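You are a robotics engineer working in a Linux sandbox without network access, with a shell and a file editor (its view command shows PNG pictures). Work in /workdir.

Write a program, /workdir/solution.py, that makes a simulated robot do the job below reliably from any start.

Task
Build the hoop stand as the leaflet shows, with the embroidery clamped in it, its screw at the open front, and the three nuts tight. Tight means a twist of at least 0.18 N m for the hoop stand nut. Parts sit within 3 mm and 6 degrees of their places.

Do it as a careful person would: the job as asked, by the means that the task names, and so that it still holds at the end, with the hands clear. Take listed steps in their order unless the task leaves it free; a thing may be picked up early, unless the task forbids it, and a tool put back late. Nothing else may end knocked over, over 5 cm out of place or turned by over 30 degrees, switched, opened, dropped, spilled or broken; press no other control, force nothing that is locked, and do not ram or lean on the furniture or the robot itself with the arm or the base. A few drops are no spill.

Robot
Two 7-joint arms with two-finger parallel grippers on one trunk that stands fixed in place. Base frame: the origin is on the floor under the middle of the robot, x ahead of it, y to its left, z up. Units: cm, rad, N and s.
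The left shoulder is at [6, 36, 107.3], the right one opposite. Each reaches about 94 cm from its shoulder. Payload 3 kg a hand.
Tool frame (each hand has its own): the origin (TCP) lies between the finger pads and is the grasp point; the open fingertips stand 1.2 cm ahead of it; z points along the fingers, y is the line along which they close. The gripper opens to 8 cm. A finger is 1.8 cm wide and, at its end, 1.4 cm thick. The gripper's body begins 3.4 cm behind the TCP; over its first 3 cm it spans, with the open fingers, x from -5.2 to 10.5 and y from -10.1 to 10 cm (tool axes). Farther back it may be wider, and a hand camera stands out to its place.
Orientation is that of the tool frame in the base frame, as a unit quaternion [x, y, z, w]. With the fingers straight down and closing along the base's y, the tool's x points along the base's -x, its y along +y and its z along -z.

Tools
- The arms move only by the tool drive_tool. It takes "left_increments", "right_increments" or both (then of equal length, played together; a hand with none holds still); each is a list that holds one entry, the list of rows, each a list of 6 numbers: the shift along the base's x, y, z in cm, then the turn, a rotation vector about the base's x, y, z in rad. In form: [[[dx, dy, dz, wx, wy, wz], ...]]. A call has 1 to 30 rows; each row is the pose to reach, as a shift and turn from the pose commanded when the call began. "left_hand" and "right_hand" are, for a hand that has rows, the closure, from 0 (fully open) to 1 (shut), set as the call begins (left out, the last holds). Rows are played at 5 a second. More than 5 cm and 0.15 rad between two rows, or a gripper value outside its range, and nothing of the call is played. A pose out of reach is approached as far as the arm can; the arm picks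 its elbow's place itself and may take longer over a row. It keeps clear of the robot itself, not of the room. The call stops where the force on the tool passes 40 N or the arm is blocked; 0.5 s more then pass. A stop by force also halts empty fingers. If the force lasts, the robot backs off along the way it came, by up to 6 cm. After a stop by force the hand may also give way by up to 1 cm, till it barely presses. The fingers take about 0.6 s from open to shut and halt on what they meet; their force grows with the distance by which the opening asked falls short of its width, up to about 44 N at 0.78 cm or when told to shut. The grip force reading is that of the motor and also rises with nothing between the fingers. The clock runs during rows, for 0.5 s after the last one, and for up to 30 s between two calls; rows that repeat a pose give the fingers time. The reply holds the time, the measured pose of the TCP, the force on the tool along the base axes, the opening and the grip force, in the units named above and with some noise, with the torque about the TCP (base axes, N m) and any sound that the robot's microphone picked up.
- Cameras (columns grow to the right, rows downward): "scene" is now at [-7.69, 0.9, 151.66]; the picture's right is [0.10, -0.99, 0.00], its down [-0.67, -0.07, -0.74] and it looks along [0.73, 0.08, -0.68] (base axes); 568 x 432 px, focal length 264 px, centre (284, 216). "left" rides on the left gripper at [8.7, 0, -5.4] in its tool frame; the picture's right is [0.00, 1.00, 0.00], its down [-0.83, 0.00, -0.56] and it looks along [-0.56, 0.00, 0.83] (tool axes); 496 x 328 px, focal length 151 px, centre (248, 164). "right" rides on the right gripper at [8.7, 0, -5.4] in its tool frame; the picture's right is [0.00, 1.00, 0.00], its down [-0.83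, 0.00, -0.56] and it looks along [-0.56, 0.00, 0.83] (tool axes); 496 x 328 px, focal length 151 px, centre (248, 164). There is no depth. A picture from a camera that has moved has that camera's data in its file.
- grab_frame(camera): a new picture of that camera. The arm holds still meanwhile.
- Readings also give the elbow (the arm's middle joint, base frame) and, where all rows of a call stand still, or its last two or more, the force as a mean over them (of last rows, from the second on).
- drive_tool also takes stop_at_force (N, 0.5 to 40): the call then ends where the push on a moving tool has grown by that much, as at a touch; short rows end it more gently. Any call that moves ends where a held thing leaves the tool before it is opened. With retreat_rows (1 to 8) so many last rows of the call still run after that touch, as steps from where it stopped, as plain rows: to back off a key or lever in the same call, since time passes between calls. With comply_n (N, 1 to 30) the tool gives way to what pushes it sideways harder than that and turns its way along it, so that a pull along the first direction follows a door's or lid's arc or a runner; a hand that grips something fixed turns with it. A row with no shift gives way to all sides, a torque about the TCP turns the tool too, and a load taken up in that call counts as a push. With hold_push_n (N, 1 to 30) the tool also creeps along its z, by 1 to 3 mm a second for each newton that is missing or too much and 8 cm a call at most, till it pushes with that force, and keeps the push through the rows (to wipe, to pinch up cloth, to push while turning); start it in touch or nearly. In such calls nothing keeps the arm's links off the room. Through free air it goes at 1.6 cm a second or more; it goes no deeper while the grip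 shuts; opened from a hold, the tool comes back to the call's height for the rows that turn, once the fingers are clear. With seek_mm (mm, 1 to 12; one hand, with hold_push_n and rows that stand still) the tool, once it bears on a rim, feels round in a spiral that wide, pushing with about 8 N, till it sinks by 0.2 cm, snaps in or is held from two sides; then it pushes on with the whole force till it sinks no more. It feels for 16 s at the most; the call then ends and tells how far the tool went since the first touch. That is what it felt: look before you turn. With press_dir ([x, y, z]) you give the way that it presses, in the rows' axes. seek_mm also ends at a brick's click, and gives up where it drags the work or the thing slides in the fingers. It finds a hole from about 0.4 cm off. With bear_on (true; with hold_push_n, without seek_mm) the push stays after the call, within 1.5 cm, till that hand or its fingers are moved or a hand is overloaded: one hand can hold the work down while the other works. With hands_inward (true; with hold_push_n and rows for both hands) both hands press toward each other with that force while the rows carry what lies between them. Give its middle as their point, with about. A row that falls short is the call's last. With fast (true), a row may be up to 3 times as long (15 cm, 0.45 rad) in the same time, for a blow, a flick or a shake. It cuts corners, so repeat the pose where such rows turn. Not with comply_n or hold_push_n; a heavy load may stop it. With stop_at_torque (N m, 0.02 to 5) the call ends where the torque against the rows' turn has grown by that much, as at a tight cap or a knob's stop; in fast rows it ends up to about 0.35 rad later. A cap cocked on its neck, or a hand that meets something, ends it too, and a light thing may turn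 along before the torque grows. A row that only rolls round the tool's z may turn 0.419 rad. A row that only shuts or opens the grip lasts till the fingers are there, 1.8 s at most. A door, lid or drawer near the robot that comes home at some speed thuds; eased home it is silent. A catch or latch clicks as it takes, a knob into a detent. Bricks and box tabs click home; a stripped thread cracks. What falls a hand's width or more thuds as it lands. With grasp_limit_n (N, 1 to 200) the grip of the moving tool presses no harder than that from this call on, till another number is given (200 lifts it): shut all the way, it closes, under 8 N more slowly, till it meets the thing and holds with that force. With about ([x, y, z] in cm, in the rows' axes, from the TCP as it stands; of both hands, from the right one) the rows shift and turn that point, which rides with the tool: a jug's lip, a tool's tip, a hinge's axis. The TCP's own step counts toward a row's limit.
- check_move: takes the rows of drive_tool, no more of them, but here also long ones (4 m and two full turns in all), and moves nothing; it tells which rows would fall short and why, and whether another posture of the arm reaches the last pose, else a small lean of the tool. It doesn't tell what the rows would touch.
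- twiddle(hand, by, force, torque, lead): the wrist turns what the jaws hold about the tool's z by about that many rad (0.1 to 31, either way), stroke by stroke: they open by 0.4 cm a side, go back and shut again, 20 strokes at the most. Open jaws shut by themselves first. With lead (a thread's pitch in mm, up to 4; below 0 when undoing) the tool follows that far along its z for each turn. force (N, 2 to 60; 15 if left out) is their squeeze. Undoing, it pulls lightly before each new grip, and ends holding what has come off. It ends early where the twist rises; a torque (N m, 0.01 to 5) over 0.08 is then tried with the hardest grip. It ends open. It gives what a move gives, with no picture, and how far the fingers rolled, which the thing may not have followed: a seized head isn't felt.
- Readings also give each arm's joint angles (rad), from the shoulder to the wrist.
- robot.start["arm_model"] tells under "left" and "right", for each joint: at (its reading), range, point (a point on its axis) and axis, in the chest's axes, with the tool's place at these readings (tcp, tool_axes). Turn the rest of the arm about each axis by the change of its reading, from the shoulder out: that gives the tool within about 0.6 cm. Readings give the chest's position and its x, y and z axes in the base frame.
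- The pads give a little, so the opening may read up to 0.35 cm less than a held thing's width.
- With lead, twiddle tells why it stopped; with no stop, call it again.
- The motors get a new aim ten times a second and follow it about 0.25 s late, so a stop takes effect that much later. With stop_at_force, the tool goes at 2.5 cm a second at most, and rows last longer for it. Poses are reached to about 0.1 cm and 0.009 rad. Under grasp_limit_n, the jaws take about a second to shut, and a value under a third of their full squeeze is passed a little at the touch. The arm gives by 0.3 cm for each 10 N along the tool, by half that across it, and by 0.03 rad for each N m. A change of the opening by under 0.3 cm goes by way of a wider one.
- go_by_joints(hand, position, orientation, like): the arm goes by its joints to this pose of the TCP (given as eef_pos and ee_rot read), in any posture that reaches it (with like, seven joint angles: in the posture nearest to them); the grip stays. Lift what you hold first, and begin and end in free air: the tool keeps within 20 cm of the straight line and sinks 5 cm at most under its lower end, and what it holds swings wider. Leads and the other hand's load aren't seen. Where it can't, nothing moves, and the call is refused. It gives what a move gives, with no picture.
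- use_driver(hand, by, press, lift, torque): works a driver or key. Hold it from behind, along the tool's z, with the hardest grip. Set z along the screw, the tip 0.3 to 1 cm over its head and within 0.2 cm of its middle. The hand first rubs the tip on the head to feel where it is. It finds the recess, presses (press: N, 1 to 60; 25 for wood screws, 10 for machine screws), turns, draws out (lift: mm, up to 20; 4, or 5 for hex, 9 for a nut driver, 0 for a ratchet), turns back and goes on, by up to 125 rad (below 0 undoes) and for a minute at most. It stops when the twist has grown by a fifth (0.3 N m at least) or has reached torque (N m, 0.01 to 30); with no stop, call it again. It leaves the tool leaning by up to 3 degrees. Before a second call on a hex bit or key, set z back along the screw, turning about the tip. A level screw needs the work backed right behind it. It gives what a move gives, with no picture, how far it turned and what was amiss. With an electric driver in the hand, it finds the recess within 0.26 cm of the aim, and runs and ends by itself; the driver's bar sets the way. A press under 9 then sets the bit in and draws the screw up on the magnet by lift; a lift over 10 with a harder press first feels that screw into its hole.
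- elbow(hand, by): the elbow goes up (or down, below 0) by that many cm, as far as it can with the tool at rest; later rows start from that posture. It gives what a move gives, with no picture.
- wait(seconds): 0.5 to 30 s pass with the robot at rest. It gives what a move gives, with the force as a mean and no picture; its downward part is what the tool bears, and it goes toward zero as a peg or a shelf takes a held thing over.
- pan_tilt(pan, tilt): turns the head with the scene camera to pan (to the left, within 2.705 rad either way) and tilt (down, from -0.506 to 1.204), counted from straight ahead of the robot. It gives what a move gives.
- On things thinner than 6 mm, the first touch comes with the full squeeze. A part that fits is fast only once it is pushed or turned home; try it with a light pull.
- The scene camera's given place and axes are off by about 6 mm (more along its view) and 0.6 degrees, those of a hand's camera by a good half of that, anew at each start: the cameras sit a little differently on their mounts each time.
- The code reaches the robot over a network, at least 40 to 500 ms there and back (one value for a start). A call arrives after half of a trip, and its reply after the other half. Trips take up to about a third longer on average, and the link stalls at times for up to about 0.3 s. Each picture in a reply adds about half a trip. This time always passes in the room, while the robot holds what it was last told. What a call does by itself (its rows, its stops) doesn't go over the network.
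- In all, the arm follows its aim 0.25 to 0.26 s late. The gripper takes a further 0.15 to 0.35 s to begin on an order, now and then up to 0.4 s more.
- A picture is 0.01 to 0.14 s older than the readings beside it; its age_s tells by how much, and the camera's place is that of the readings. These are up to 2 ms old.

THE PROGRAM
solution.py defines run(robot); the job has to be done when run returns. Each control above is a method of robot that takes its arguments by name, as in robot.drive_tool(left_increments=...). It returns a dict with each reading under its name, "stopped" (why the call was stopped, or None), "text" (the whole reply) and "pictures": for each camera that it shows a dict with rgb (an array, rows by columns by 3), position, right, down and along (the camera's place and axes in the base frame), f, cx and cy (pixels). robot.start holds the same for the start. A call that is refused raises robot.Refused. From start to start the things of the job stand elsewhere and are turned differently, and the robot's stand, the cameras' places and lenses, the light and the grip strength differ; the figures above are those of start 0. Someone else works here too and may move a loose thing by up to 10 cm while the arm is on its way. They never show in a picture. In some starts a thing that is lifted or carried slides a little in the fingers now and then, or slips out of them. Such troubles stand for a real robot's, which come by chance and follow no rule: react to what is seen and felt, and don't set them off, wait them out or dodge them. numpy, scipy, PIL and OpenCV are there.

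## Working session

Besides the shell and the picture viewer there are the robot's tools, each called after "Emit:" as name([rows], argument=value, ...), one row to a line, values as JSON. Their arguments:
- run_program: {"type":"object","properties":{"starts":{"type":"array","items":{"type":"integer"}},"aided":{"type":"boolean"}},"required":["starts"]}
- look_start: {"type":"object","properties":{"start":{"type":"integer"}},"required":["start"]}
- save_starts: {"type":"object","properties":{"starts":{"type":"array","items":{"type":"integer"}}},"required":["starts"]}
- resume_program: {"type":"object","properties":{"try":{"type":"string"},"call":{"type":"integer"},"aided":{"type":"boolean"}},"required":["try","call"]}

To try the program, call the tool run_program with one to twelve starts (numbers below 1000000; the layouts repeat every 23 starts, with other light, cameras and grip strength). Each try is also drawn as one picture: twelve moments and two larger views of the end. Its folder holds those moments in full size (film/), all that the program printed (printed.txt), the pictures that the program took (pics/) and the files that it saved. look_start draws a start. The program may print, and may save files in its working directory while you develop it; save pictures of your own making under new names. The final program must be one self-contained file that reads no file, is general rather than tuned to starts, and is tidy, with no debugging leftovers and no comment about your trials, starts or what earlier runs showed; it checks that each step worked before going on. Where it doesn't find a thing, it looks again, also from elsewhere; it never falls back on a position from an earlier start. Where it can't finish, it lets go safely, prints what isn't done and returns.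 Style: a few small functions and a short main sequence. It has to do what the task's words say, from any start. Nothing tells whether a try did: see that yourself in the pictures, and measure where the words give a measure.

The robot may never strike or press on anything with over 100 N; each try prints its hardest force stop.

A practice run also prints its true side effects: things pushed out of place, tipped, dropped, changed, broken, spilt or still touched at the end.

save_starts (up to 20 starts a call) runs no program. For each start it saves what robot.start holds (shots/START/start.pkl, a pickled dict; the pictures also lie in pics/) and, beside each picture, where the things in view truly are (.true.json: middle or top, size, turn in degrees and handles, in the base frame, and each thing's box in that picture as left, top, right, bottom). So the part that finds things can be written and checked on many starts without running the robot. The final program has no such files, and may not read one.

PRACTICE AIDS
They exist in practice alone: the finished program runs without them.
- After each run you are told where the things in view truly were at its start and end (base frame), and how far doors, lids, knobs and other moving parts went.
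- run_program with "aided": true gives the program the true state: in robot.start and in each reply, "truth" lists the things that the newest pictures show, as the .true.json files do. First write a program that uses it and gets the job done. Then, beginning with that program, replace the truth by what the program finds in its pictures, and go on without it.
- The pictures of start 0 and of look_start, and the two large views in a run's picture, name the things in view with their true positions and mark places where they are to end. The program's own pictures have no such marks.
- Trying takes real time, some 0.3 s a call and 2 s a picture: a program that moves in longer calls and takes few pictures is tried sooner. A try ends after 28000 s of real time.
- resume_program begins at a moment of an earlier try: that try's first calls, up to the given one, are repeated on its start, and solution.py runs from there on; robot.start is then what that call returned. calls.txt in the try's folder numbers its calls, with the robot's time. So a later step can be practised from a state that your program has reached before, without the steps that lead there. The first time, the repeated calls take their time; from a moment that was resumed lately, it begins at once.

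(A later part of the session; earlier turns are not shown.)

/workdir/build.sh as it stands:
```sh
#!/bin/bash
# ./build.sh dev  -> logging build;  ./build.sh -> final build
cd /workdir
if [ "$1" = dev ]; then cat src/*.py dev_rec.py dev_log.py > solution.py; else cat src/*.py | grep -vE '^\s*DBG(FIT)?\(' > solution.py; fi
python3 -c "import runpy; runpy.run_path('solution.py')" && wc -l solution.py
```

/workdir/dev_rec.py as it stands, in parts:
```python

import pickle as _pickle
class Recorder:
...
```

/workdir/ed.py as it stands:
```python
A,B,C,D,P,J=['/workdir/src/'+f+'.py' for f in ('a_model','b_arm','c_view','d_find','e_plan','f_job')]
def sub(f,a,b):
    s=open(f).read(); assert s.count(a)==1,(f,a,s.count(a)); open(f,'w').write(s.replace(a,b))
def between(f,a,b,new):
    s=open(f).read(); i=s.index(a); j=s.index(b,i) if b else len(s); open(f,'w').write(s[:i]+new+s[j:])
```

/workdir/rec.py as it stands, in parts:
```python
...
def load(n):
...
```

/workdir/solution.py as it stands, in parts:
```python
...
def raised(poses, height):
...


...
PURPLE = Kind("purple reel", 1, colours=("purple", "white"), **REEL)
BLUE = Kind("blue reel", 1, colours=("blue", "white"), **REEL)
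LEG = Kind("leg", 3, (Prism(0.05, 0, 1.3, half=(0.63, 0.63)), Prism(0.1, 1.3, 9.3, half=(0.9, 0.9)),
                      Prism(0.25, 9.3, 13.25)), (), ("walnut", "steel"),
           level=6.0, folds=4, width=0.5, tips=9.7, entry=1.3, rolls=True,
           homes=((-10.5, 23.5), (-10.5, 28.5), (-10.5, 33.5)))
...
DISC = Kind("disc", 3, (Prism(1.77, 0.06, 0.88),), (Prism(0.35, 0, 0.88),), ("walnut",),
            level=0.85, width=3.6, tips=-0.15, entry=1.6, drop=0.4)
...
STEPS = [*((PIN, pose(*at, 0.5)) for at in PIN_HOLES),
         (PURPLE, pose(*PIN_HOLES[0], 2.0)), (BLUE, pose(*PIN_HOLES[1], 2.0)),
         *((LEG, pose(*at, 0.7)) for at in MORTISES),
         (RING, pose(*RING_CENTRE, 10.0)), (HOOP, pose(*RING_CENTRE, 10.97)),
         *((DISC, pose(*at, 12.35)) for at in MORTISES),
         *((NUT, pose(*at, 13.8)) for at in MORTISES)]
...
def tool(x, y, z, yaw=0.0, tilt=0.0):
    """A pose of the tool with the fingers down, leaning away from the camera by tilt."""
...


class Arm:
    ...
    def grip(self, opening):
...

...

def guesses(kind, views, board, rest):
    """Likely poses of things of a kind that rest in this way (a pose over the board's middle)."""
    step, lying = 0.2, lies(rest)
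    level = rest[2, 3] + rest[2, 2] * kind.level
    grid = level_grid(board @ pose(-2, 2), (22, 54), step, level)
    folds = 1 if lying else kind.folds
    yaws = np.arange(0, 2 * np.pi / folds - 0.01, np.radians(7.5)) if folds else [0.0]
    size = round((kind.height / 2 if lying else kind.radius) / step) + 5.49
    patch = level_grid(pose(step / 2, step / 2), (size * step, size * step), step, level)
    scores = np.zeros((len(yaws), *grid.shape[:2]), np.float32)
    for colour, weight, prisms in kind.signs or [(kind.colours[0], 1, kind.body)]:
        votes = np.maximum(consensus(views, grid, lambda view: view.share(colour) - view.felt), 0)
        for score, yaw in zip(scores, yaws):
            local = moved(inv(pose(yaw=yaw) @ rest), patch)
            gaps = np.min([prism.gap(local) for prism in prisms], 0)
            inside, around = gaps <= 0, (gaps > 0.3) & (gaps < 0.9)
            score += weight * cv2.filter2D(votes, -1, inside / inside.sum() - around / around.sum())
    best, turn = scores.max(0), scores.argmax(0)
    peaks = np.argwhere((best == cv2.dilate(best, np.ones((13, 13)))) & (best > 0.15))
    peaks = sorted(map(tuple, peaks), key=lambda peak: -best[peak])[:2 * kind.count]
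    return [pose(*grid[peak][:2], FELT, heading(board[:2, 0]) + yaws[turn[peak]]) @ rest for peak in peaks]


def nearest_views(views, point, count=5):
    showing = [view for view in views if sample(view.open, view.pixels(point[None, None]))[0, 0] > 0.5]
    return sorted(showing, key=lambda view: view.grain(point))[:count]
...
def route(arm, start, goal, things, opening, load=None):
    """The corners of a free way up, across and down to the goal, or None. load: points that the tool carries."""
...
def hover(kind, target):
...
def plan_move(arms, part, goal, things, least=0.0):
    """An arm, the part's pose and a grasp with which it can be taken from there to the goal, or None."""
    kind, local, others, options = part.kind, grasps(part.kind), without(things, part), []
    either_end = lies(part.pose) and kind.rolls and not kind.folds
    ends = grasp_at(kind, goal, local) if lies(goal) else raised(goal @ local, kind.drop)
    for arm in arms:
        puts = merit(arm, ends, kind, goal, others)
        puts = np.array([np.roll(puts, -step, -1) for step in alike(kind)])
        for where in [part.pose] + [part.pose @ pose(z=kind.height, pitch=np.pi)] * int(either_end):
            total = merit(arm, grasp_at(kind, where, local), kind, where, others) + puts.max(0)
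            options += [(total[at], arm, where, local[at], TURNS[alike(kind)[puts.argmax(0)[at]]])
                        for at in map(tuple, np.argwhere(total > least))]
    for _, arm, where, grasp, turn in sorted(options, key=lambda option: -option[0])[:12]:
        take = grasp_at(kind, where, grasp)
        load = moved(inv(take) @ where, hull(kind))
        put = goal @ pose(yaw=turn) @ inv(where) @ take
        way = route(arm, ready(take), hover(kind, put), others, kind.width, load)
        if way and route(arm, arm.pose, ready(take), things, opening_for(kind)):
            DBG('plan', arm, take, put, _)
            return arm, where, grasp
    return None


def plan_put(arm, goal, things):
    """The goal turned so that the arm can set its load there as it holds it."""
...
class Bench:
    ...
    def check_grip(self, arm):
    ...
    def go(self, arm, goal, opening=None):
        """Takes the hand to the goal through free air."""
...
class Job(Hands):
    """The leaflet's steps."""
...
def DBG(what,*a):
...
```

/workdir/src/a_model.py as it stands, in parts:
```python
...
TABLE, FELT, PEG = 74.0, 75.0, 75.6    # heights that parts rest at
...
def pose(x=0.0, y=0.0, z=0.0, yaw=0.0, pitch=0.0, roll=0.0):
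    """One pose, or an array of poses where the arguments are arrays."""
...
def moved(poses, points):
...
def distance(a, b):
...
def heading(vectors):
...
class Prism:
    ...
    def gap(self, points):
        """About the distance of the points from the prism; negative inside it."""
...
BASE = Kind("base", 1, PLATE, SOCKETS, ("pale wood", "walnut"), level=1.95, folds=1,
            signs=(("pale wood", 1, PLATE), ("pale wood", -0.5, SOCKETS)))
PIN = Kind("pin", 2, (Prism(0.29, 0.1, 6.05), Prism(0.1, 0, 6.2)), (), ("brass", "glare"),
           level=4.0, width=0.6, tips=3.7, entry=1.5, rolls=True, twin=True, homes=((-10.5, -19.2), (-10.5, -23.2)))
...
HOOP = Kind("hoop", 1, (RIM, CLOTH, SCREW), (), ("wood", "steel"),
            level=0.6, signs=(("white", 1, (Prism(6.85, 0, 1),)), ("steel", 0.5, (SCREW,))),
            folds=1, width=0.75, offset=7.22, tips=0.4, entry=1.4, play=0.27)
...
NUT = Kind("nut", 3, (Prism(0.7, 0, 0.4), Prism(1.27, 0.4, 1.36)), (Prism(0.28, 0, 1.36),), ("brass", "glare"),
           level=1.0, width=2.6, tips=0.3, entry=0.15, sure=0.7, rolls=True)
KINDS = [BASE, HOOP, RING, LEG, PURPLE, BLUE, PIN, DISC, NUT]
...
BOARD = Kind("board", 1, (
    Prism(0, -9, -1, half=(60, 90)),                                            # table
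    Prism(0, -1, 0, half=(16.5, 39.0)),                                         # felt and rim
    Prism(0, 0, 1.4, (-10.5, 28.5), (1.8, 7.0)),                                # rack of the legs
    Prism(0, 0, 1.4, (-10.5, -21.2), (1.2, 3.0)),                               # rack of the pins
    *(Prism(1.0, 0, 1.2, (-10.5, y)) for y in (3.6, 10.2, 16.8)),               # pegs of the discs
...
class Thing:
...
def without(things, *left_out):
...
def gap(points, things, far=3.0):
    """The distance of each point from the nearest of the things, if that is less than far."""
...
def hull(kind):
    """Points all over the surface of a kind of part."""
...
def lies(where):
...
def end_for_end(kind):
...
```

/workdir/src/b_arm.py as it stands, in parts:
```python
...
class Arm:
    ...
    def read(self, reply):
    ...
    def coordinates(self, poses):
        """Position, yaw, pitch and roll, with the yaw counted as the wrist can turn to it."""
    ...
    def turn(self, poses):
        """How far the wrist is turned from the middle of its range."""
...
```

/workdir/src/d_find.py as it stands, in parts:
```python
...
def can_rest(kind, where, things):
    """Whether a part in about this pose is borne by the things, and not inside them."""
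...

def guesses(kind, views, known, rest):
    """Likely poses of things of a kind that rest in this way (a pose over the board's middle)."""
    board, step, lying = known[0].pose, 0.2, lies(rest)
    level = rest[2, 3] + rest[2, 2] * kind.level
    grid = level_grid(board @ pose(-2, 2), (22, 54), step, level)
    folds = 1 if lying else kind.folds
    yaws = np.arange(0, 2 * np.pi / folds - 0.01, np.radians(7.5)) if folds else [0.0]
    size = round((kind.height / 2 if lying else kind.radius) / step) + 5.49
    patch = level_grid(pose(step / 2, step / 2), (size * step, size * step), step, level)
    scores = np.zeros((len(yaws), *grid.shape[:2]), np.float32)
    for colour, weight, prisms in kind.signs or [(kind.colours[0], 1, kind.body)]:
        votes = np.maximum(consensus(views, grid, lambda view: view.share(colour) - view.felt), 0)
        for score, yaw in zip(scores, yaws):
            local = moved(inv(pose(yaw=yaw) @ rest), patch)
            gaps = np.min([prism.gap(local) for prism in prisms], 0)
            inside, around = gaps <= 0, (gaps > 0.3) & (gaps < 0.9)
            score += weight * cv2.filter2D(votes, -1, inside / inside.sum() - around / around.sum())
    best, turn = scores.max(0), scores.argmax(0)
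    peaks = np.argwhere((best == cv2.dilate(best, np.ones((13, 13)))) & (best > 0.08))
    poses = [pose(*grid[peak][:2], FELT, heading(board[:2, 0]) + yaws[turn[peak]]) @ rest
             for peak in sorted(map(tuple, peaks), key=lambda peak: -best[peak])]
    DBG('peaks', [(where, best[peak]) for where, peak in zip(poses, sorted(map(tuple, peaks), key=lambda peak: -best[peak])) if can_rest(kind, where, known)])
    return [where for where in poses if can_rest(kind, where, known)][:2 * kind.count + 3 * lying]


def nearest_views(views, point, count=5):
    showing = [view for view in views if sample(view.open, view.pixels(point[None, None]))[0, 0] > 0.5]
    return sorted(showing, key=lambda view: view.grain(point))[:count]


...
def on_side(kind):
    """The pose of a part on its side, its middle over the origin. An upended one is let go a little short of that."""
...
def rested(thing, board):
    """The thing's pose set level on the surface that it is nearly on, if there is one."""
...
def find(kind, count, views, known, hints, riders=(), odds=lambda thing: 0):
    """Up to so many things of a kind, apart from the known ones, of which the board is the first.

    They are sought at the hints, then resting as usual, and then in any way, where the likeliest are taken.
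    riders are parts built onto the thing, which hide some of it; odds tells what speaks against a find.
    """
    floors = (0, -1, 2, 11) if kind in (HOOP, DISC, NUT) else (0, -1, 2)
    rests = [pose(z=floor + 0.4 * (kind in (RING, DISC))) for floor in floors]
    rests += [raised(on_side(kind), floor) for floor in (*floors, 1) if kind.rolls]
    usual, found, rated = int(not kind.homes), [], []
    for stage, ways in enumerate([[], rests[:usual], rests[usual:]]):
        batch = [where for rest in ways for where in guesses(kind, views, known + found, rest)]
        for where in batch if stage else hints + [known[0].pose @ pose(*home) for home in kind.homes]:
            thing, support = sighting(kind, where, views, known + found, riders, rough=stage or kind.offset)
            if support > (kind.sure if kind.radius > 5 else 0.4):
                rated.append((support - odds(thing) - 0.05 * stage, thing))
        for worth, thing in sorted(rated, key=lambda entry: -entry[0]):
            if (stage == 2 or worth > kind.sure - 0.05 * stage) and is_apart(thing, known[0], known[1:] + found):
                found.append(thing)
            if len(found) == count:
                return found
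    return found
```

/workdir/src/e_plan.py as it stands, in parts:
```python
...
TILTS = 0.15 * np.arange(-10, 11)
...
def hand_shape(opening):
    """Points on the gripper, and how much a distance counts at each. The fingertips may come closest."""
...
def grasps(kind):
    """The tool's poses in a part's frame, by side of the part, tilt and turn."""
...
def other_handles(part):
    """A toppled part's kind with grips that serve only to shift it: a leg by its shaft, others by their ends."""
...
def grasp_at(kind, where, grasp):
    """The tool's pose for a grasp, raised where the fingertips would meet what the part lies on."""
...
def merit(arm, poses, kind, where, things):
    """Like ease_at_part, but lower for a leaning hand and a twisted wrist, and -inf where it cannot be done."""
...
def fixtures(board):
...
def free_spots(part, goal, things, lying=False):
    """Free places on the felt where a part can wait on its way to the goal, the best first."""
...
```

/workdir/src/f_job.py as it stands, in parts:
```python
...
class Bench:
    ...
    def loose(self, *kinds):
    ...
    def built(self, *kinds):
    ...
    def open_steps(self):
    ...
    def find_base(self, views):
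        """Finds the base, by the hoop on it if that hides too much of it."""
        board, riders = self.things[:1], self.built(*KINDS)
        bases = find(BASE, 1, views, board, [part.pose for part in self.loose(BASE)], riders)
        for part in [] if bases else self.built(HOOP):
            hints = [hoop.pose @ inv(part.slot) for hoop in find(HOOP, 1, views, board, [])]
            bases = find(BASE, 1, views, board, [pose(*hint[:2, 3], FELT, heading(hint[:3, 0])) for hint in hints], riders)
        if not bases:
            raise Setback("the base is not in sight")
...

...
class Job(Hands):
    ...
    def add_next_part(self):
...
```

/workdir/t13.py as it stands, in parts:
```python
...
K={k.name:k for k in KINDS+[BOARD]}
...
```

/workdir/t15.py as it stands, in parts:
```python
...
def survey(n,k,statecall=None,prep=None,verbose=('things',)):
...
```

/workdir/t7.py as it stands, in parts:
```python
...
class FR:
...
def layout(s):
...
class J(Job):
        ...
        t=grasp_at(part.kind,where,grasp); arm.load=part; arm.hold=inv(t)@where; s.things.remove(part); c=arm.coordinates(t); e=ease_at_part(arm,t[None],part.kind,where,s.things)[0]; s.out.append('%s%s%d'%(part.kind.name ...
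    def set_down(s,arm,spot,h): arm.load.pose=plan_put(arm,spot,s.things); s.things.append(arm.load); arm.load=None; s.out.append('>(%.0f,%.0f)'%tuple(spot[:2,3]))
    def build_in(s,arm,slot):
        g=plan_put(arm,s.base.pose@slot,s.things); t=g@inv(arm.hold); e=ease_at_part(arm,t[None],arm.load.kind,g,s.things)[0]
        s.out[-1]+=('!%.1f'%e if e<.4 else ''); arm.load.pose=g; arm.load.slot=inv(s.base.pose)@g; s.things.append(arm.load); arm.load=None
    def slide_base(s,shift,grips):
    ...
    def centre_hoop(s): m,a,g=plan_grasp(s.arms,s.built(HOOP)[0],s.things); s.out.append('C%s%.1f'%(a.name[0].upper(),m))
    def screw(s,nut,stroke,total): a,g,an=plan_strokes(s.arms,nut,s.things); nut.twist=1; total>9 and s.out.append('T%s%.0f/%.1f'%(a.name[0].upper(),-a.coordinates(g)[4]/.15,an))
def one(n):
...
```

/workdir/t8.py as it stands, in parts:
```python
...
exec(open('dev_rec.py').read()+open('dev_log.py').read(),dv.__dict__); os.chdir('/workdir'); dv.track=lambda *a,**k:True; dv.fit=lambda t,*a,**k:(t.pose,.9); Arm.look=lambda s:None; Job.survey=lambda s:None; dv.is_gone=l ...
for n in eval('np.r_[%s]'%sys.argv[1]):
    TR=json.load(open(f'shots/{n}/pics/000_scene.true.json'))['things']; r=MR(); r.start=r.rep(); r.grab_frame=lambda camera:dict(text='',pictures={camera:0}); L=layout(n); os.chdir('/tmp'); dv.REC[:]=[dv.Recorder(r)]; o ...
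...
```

```bash
cd /workdir; export OMP_NUM_THREADS=1; cat > e.py <<'E'
from ed import *
sub(D,'''def guesses(kind, views, known, rest):
    """Likely poses of things of a kind that rest in this way (a pose over the board's middle)."""
    board, step, lying = known[0].pose, 0.2, lies(rest)
''','''def guesses(kind, views, board, rest):
    """Poses of things of a kind that rest in this way (a pose over the board's middle), the likeliest first."""
    step, lying = 0.2, lies(rest)
''')
between(D,"    poses = [pose(*grid[peak]","def nearest_views",'''    return [pose(*grid[peak][:2], FELT, heading(board[:2, 0]) + yaws[turn[peak]]) @ rest
            for peak in sorted(map(tuple, peaks), key=lambda peak: -best[peak])]


''')
sub(D,'''        batch = [where for rest in ways for where in guesses(kind, views, known + found, rest)]
        for where in batch if stage else hints + [known[0].pose @ pose(*home) for home in kind.homes]:
''','''        batch = [] if stage else hints + [board @ pose(*home) for home in kind.homes]
        for rest in ways:
            likely = [where for where in guesses(kind, views, board, rest) if can_rest(kind, where, known + found)]
            batch += likely[:2 * kind.count + 3 * (kind is PIN)]
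        for where in batch:
''')
sub(D,"    usual, found, rated = int(not kind.homes), [], []","    board, usual, found, rated = known[0].pose, int(not kind.homes), [], []")
between(J,"        board, riders = self.things[:1]","        if not bases:",'''        board, riders = self.things[0], self.built(*KINDS)
        bases = find(BASE, 1, views, [board], [part.pose for part in self.loose(BASE)], riders)
        for part in [] if bases else self.built(HOOP):
            for hoop in find(HOOP, 1, views, [board], guesses(HOOP, views, board.pose, pose(z=11))[:2]):
                under = hoop.pose @ inv(part.slot)
                bases = find(BASE, 1, views, [board], [pose(*under[:2, 3], FELT, heading(under[:3, 0]))], riders)
''')
s=open('t7.py').read()
s=s.replace("def screw(s,nut,stroke,total)","def survey(s): s.out.append('SURVEY'); [setattr(p,'pose',rested(p,s.things[0])) for p in s.loose(NUT)]\n    def screw(s,nut,stroke,total)")
s=s.replace("s.things.append(arm.load); arm.load=None; s.out.append('>(%.0f,%.0f)'%tuple(spot[:2,3]))","t=arm.load.pose@inv(arm.hold); s.things.append(arm.load); arm.load=None; s.out.append('>(%.0f,%.0f)'%tuple(spot[:2,3])+('t%.2f gap%.2f'%(-arm.coordinates(t)[4],gap(moved(t,hand_shape(4.4)[0][42:]),s.things[:-1]).min()) if lies(spot) else ''))")
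s=s.replace("s.out[-1]+=('!%.1f'%e if e<.4 else '');","s.out[-1]+=('!%.1f'%e if e<.4 else '')+('->%.2f'%-arm.coordinates(t)[4] if lies(arm.load.pose) else '');")
open('t7.py','w').write(s)
E
python3 e.py; cat > t23.py <<'E'
# planning with an upended nut
from t7 import *
def two(n):
    dv.DBG=lambda *a:0
    j=J(FR()); j.out=[]; j.things=layout(n); j.base=[t for t in j.things if t.kind is BASE][0]
    while len(j.open_steps())>1+n%3: j.add_next_part()
    j.out=[]; t=time.time(); p=j.loose(NUT)[0]; p.pose=p.pose@end_for_end(NUT); j.out.append(str(p.pose[:2,3].round()))
    try:
        while j.open_steps(): j.add_next_part()
    except Setback as e: j.out.append('FAIL '+str(e))
    return '%d (%.0fs) '%(n,time.time()-t)+' '.join(j.out)
if __name__=='__main__':
    for r in Pool(2).imap(two,eval('np.r_[%s]'%sys.argv[1])): print(r,flush=True)
E
timeout 550 python3 t23.py 0:12; python3 - <<'E'
from t15 import *
for n in ('29:23','29:35'): survey(n,len(load(n))-2,verbose=())
E
```

```text
0 (37s) [ 63. -13.] FAIL no nut is in sight and within reach
1 (72s) [ 66. -16.] nuR0 FAIL no nut is in sight and within reach
2 (131s) [66. -6.] nuR-4 nuR0 FAIL no nut is in sight and within reach
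3 (60s) [ 66. -22.] FAIL no nut is in sight and within reach
4 (106s) [ 66. -12.] nuR0 FAIL no nut is in sight and within reach
5 (139s) [66. -6.] nuL3 nuR0 FAIL no nut is in sight and within reach
6 (53s) [ 71. -17.] FAIL no nut is in sight and within reach
29:23 time 9.6 open [] 17
the base is not in sight
29:35 time 15.5 open [] 17
```

```bash
cd /workdir; export OMP_NUM_THREADS=1; cat > t24.py <<'E'
from t7 import *
dv.DBG=lambda *a:0
n=int(sys.argv[1]); f='/tmp/st%d.pkl'%n; K={k.name:k for k in KINDS+[BOARD]}
j=J(FR()); j.out=[]
if not os.path.exists(f):
    j.things=layout(n); j.base=[t for t in j.things if t.kind is BASE][0]
    while len(j.open_steps())>1: j.add_next_part()
    pickle.dump([(t.kind.name,t.pose,t.slot) for t in j.things],open(f,'wb'))
j.things=[Thing(K[t[0]],*t[1:]) for t in pickle.load(open(f,'rb'))]; j.base=j.things[1]
p=j.loose(NUT)[0]; p.pose=p.pose@end_for_end(NUT); goal=j.base.pose@j.open_steps()[0][1]; H=other_handles(p)[0]; oth=without(j.things,p)
def tl(kind,where,ends=None):
    o=''
    for a in j.arms:
        m=merit(a,grasp_at(kind,where,grasps(kind)),kind,where,oth).max((0,2)); o+=' %s %s'%(a.name,' '.join('%.2f'%t for t in TILTS[m>-9]))
    return o
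print('take',tl(H,p.pose))
for sp in free_spots(Thing(H,p.pose),goal,j.things,True)[:6]:
    print(sp[:3,3],heading(sp[:3,2]).round(1),'put',tl(H,sp),'| retake',tl(NUT,rested(Thing(H,sp),oth[0])))
print('stud',tl(NUT,goal))
E
python3 t24.py 0 & python3 - <<'E' > /tmp/b.txt
from t15 import *
for n in ('29:35',): survey(n,len(load(n))-2,verbose=('base','hoop'))
E
wait; cut -c1-120 /tmp/b.txt
```

```text
take  left -0.75 -0.60 -0.45 -0.30 -0.15 0.00 0.15 0.30 0.45 0.60 right -0.90 -0.75 -0.60 -0.45 -0.30 -0.15 0.00 0.15 0.30 0.45 0.60
[60.507  1.859 76.418] 0.0 put  left -1.20 -1.05 -0.90 -0.75 0.75 right -1.20 -1.05 -0.90 -0.75 0.60 0.75 | retake  left  right 
[60.844  1.434 76.418] -1.0 put  left  right 0.45 | retake  left  right 
[60.839  1.285 76.418] 1.0 put  left  right  | retake  left  right 
[61.348  1.5   76.418] -1.8 put  left  right  | retake  left  right 
[61.342  1.218 76.418] 1.8 put  left  right  | retake  left  right 
[60.529 -2.141 76.418] 0.0 put  left -1.35 -1.20 -1.05 -0.90 -0.75 0.75 0.90 right -1.35 -1.20 -1.05 -0.90 -0.75 0.60 0.75 0.90 | retake  left  right 
stud  left -1.05 -0.90 -0.75 -0.60 -0.45 -0.30 -0.15 0.00 0.15 0.30 0.45 0.60 0.75 0.90 1.05 right -1.05 -0.90 -0.75 -0.60 -0.45 -0.30 -0.15 0.00 0.15 0.30 0.45 0.60 0.75 0.90 1.05
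   0     0s p194 guess base [82.05 17.11 75.00] moved 0.00 sup 0.28  err(-3.55 0.71 0.00 y0 t0)
   0     0s p194 guess base [94.04 -30.93 74.88] moved 0.00 sup 0.10  err(8.43 -47.32 -0.12 y103 t1)
   0     0s p194 guess base [92.23 -31.02 74.97] moved 0.00 sup 0.12  err(6.61 -47.41 -0.03 y-61 t1)
   0     0s p194 guess base [93.08 -30.93 74.58] moved 0.00 sup 0.08  err(7.50 -47.28 -0.42 y101 t3)
   0     0s p194 guess base [94.99 -27.00 74.02] moved 0.00 sup 0.06  err(9.38 -43.36 -0.98 y-134 t2)
   0     0s p194 guess base [95.87 -11.78 77.64] moved 0.00 sup 0.10  err(10.29 -28.17 2.64 y10 t1)
   0     0s p194 guess base [93.50 -12.48 77.40] moved 0.00 sup 0.01  err(7.90 -28.89 2.40 y-170 t0)
   0     0s p194 guess hoop [87.61 15.74 85.92] moved 0.00 sup 0.62  err(0.11 0.03 0.02 y-4 t1)
   0     0s p194 guess hoop [95.80 -31.50 86.00] moved 0.00 sup 0.00  err(8.31 -47.21 0.10 y128 t0)
   0     0s p194 guess base [86.51 17.24 75.00] moved 0.00 sup 0.16  err(0.91 0.84 0.00 y-23 t0)
   0     0s p194 guess base [94.04 -30.93 74.88] moved 0.00 sup 0.10  err(8.43 -47.32 -0.12 y103 t1)
   0     0s p194 guess base [92.23 -31.02 74.97] moved 0.00 sup 0.12  err(6.61 -47.41 -0.03 y-61 t1)
   0     0s p194 guess base [93.08 -30.93 74.58] moved 0.00 sup 0.08  err(7.50 -47.28 -0.42 y101 t3)
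   0     0s p194 guess base [94.99 -27.00 74.02] moved 0.00 sup 0.06  err(9.38 -43.36 -0.98 y-134 t2)
   0     0s p194 guess base [95.87 -11.78 77.64] moved 0.00 sup 0.10  err(10.29 -28.17 2.64 y10 t1)
   0     0s p194 guess base [93.50 -12.48 77.40] moved 0.00 sup 0.01  err(7.90 -28.89 2.40 y-170 t0)
the base is not in sight
29:35 time 15.1 open [] 17
```

```bash
cd /workdir; export OMP_NUM_THREADS=1; cat > e.py <<'E'
from ed import *
between(P,"    yaws = heading(goal[:3, 0])","def remoteness",'''    yaws = heading(goal[:3, 0]) + np.radians([0, 60, -60, 105, -105, 180] if kind.offset or lying else [0])
    spots = pose(*points.T, yaws[:, None]).reshape(-1, 4, 4) @ (on_side(kind) if lying else pose())
    wide = 2 if lying else 1    # a hand has to lean to take a lying part
    room = gap(moved(spots, hull(kind)), [fixtures(things[0])] + without(things[1:], part), 3 * wide).min(-1)
    worth = room - 0.03 * distance(spots, part.pose) - 0.06 * distance(spots, goal) - 0.05 * spots[:, 0, 3]
    chosen = []
    for spot in spots[room > 0.9][np.argsort(-worth[room > 0.9])]:
        if all(distance(spot, other) > 3.5 * wide or spot[:3, 1] @ other[:3, 1] < 0.9 for other in chosen):
            chosen.append(spot)
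            if len(chosen) == 30 * wide:
                break
    return chosen


''')
E
python3 e.py; timeout 400 python3 t23.py 0:12
```

```text
0 (3s) [ 63. -13.] nuR-5 >(61,-28)t0.60 gap0.83 SURVEY nuR-3->1.05
1 (5s) [ 66. -16.] nuL4 >(74,26)t-0.75 gap0.65 SURVEY nuL-3->1.05 nuR0
2 (5s) [66. -6.] nuR4 >(74,-25)t-0.75 gap1.45 SURVEY nuR-3->1.05 nuR0 nuR1
3 (19s) [ 66. -22.] nuR4?0.3 >(62,-38)t-0.75 gap0.05 SURVEY nuR3->-1.05
4 (3s) [ 66. -12.] nuR4 >(62,-29)t-0.75 gap1.15 SURVEY nuL-6?0.3->0.60 nuR1
5 (4s) [66. -6.] nuR4 >(74,-25)t-0.75 gap1.45 SURVEY nuR-3->1.05 nuR0 nuR1
6 (7s) [ 71. -17.] nuR3 >(69,-31)t-0.90 gap1.12 SURVEY nuR-3->1.05
```

```bash
cd /workdir; export OMP_NUM_THREADS=1; cat > e.py <<'E'
from ed import *
sub(P,"if lies(goal) else raised(goal @ local, kind.drop)","if lies(goal) and not kind.upended else raised(goal @ local, kind.drop)")
E
python3 e.py
cat > dev_drop.py <<'E'


# ---- practice only: let parts fall on purpose, to exercise the recovery
_run2=run
def run(robot):
    global STEPS
    seed=int(abs(robot.start['left_eef_pos'][0])*100+abs(robot.start['right_eef_pos'][1])*100); rng=np.random.default_rng(seed)
    late=seed%2
    todo=[DISC,NUT,NUT] if late else [PIN,PIN,PURPLE if seed%4 else BLUE,LEG,LEG]
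    if late: STEPS=STEPS[4:]
    else:
        _open=Job.open_steps; Job.open_steps=lambda s:[x for x in _open(s) if x[0] in (PIN,PURPLE,BLUE,LEG)]; Job.clear_front=lambda s:None
    Job.clamp_hoop=lambda s:None
    _build=Job.build_in; last=[None]
    def build_in(s,arm,slot):
        kind=arm.load.kind
        if todo and todo[0] is kind and last[0]!=len(s.open_steps()):
            todo.pop(0); last[0]=len(s.open_steps())
            goal=hover(kind,plan_put(arm,s.base.pose@slot,s.things)@inv(arm.hold)); load=moved(arm.hold,hull(kind))
            way=route(arm,arm.aim,goal,s.things,arm.width,load)
            if way:
                P=arm.between([arm.aim]+way,1,.1); at=P[int(rng.uniform(0,.95)*len(P))]
                if kind is NUT and todo:
                    c=arm.coordinates(arm.aim)
                    for t in sorted(np.arange(-1.35,1.4,.15),key=lambda t:-abs(t+c[4])):
                        at=tool(c[0],c[1],86 if t<0 else 83,c[3],t)
                        if route(arm,arm.aim,at,s.things,arm.width,load): break
                with contextlib.suppress(Setback): s.go(arm,at)
                DBG('DROP',kind.name,arm.coordinates(arm.pose).round(2)); arm.grip(kind.width+1.5); s.check_grip(arm)
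        _build(s,arm,slot)
    Job.build_in=build_in
    _run2(robot)
E
sed -i 's/s.last\[.t.\] > 3800/s.last["t"] > CAP/; s/^import pickle as _pickle/import pickle as _pickle\nCAP = 3800/' dev_rec.py
timeout 300 python3 t8.py 5 | grep -E "strokes|Not done|tight|sim|Error|Traceback|File" | cut -c1-120 | tail -14
./build.sh dev; cat dev_drop.py >> solution.py; echo "CAP = 1750" >> solution.py; python3 -c "import runpy; runpy.run_path('solution.py')"; python3 -m pyflakes solution.py 2>&1 | head
```

```text
1645 solution.py
python3.13: No module named pyflakesTraceback (most recent call last):
  File "/workdir/t8.py", line 29, in <module>
    while j.open_steps(): j.add_next_part()
                          ~~~~~~~~~~~~~~~^^
  File "/workdir/src/f_job.py", line 462, in add_next_part
    self.build_in(self.carrier() or self.fetch(kind, self.base.pose @ slot), slot)
    ~~~~~~~~~~~~~^^^^^^^^^^^^^^^^^^^^^^^^^^^^^^^^^^^^^^^^^^^^^^^^^^^^^^^^^^^^^^^^^
  File "/workdir/src/f_job.py", line 333, in build_in
    (self.start_nut if kind is NUT else self.insert)(arm, self.base.pose @ slot)
    ~~~~~~~~~~~~~~~~~~~~~~~~~~~~~~~~~~~~~~~~~~~~~~~~^^^^^^^^^^^^^^^^^^^^^^^^^^^^
  File "/workdir/src/f_job.py", line 262, in start_nut
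    raise Setback("the nut does not take the thread of its stud")
dv.Setback: the nut does not take the thread of its stud
```

```bash
cd /workdir; export OMP_NUM_THREADS=1; sed -i 's/^for n in eval/Job.start_nut=lambda s,a,g:s.lower(a,g@inv(a.hold),0)\nfor n in eval/' t8.py; timeout 300 python3 t8.py 5 | grep -E "strokes|Not done|tight|sim|Error|Traceback|File" | cut -c1-120 | tail -14
```

```text
 322   720s p-1 strokes left [83.93  2.5  90.57  0.26 -0.45  0.  ] 1.308996938995747
 481  1021s p-1 strokes right [70.73 -5.12 90.3   1.57  0.    0.  ] 2.617993877991494
 572  1231s p-1 strokes left [70.73 10.12 90.3   1.05  0.    0.  ] 2.617993877991494
 663  1440s p-1 strokes left [70.73 10.12 90.3   1.05  0.    0.  ] 2.617993877991494
 676  1462s p-1 strokes right [70.73 -5.12 89.72  1.57  0.    0.  ] 2.617993877991494
 695  1492s p-1 strokes left [83.93  2.5  89.99  0.26 -0.45  0.  ] 1.308996938995747
 712  1519s p-1 strokes left [70.73 10.12 89.72  1.05  0.    0.  ] 2.617993877991494
 725  1541s p-1 strokes right [70.73 -5.12 89.72  1.57  0.    0.  ] 2.617993877991494
 744  1571s p-1 strokes left [83.93  2.5  89.99  0.26 -0.45  0.  ] 1.308996938995747
The hoop stand is built and its nuts are tight.
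5 sim 719.7999999999996 1606.6000000000083 calls 766 cpu 29.22627091407776
```

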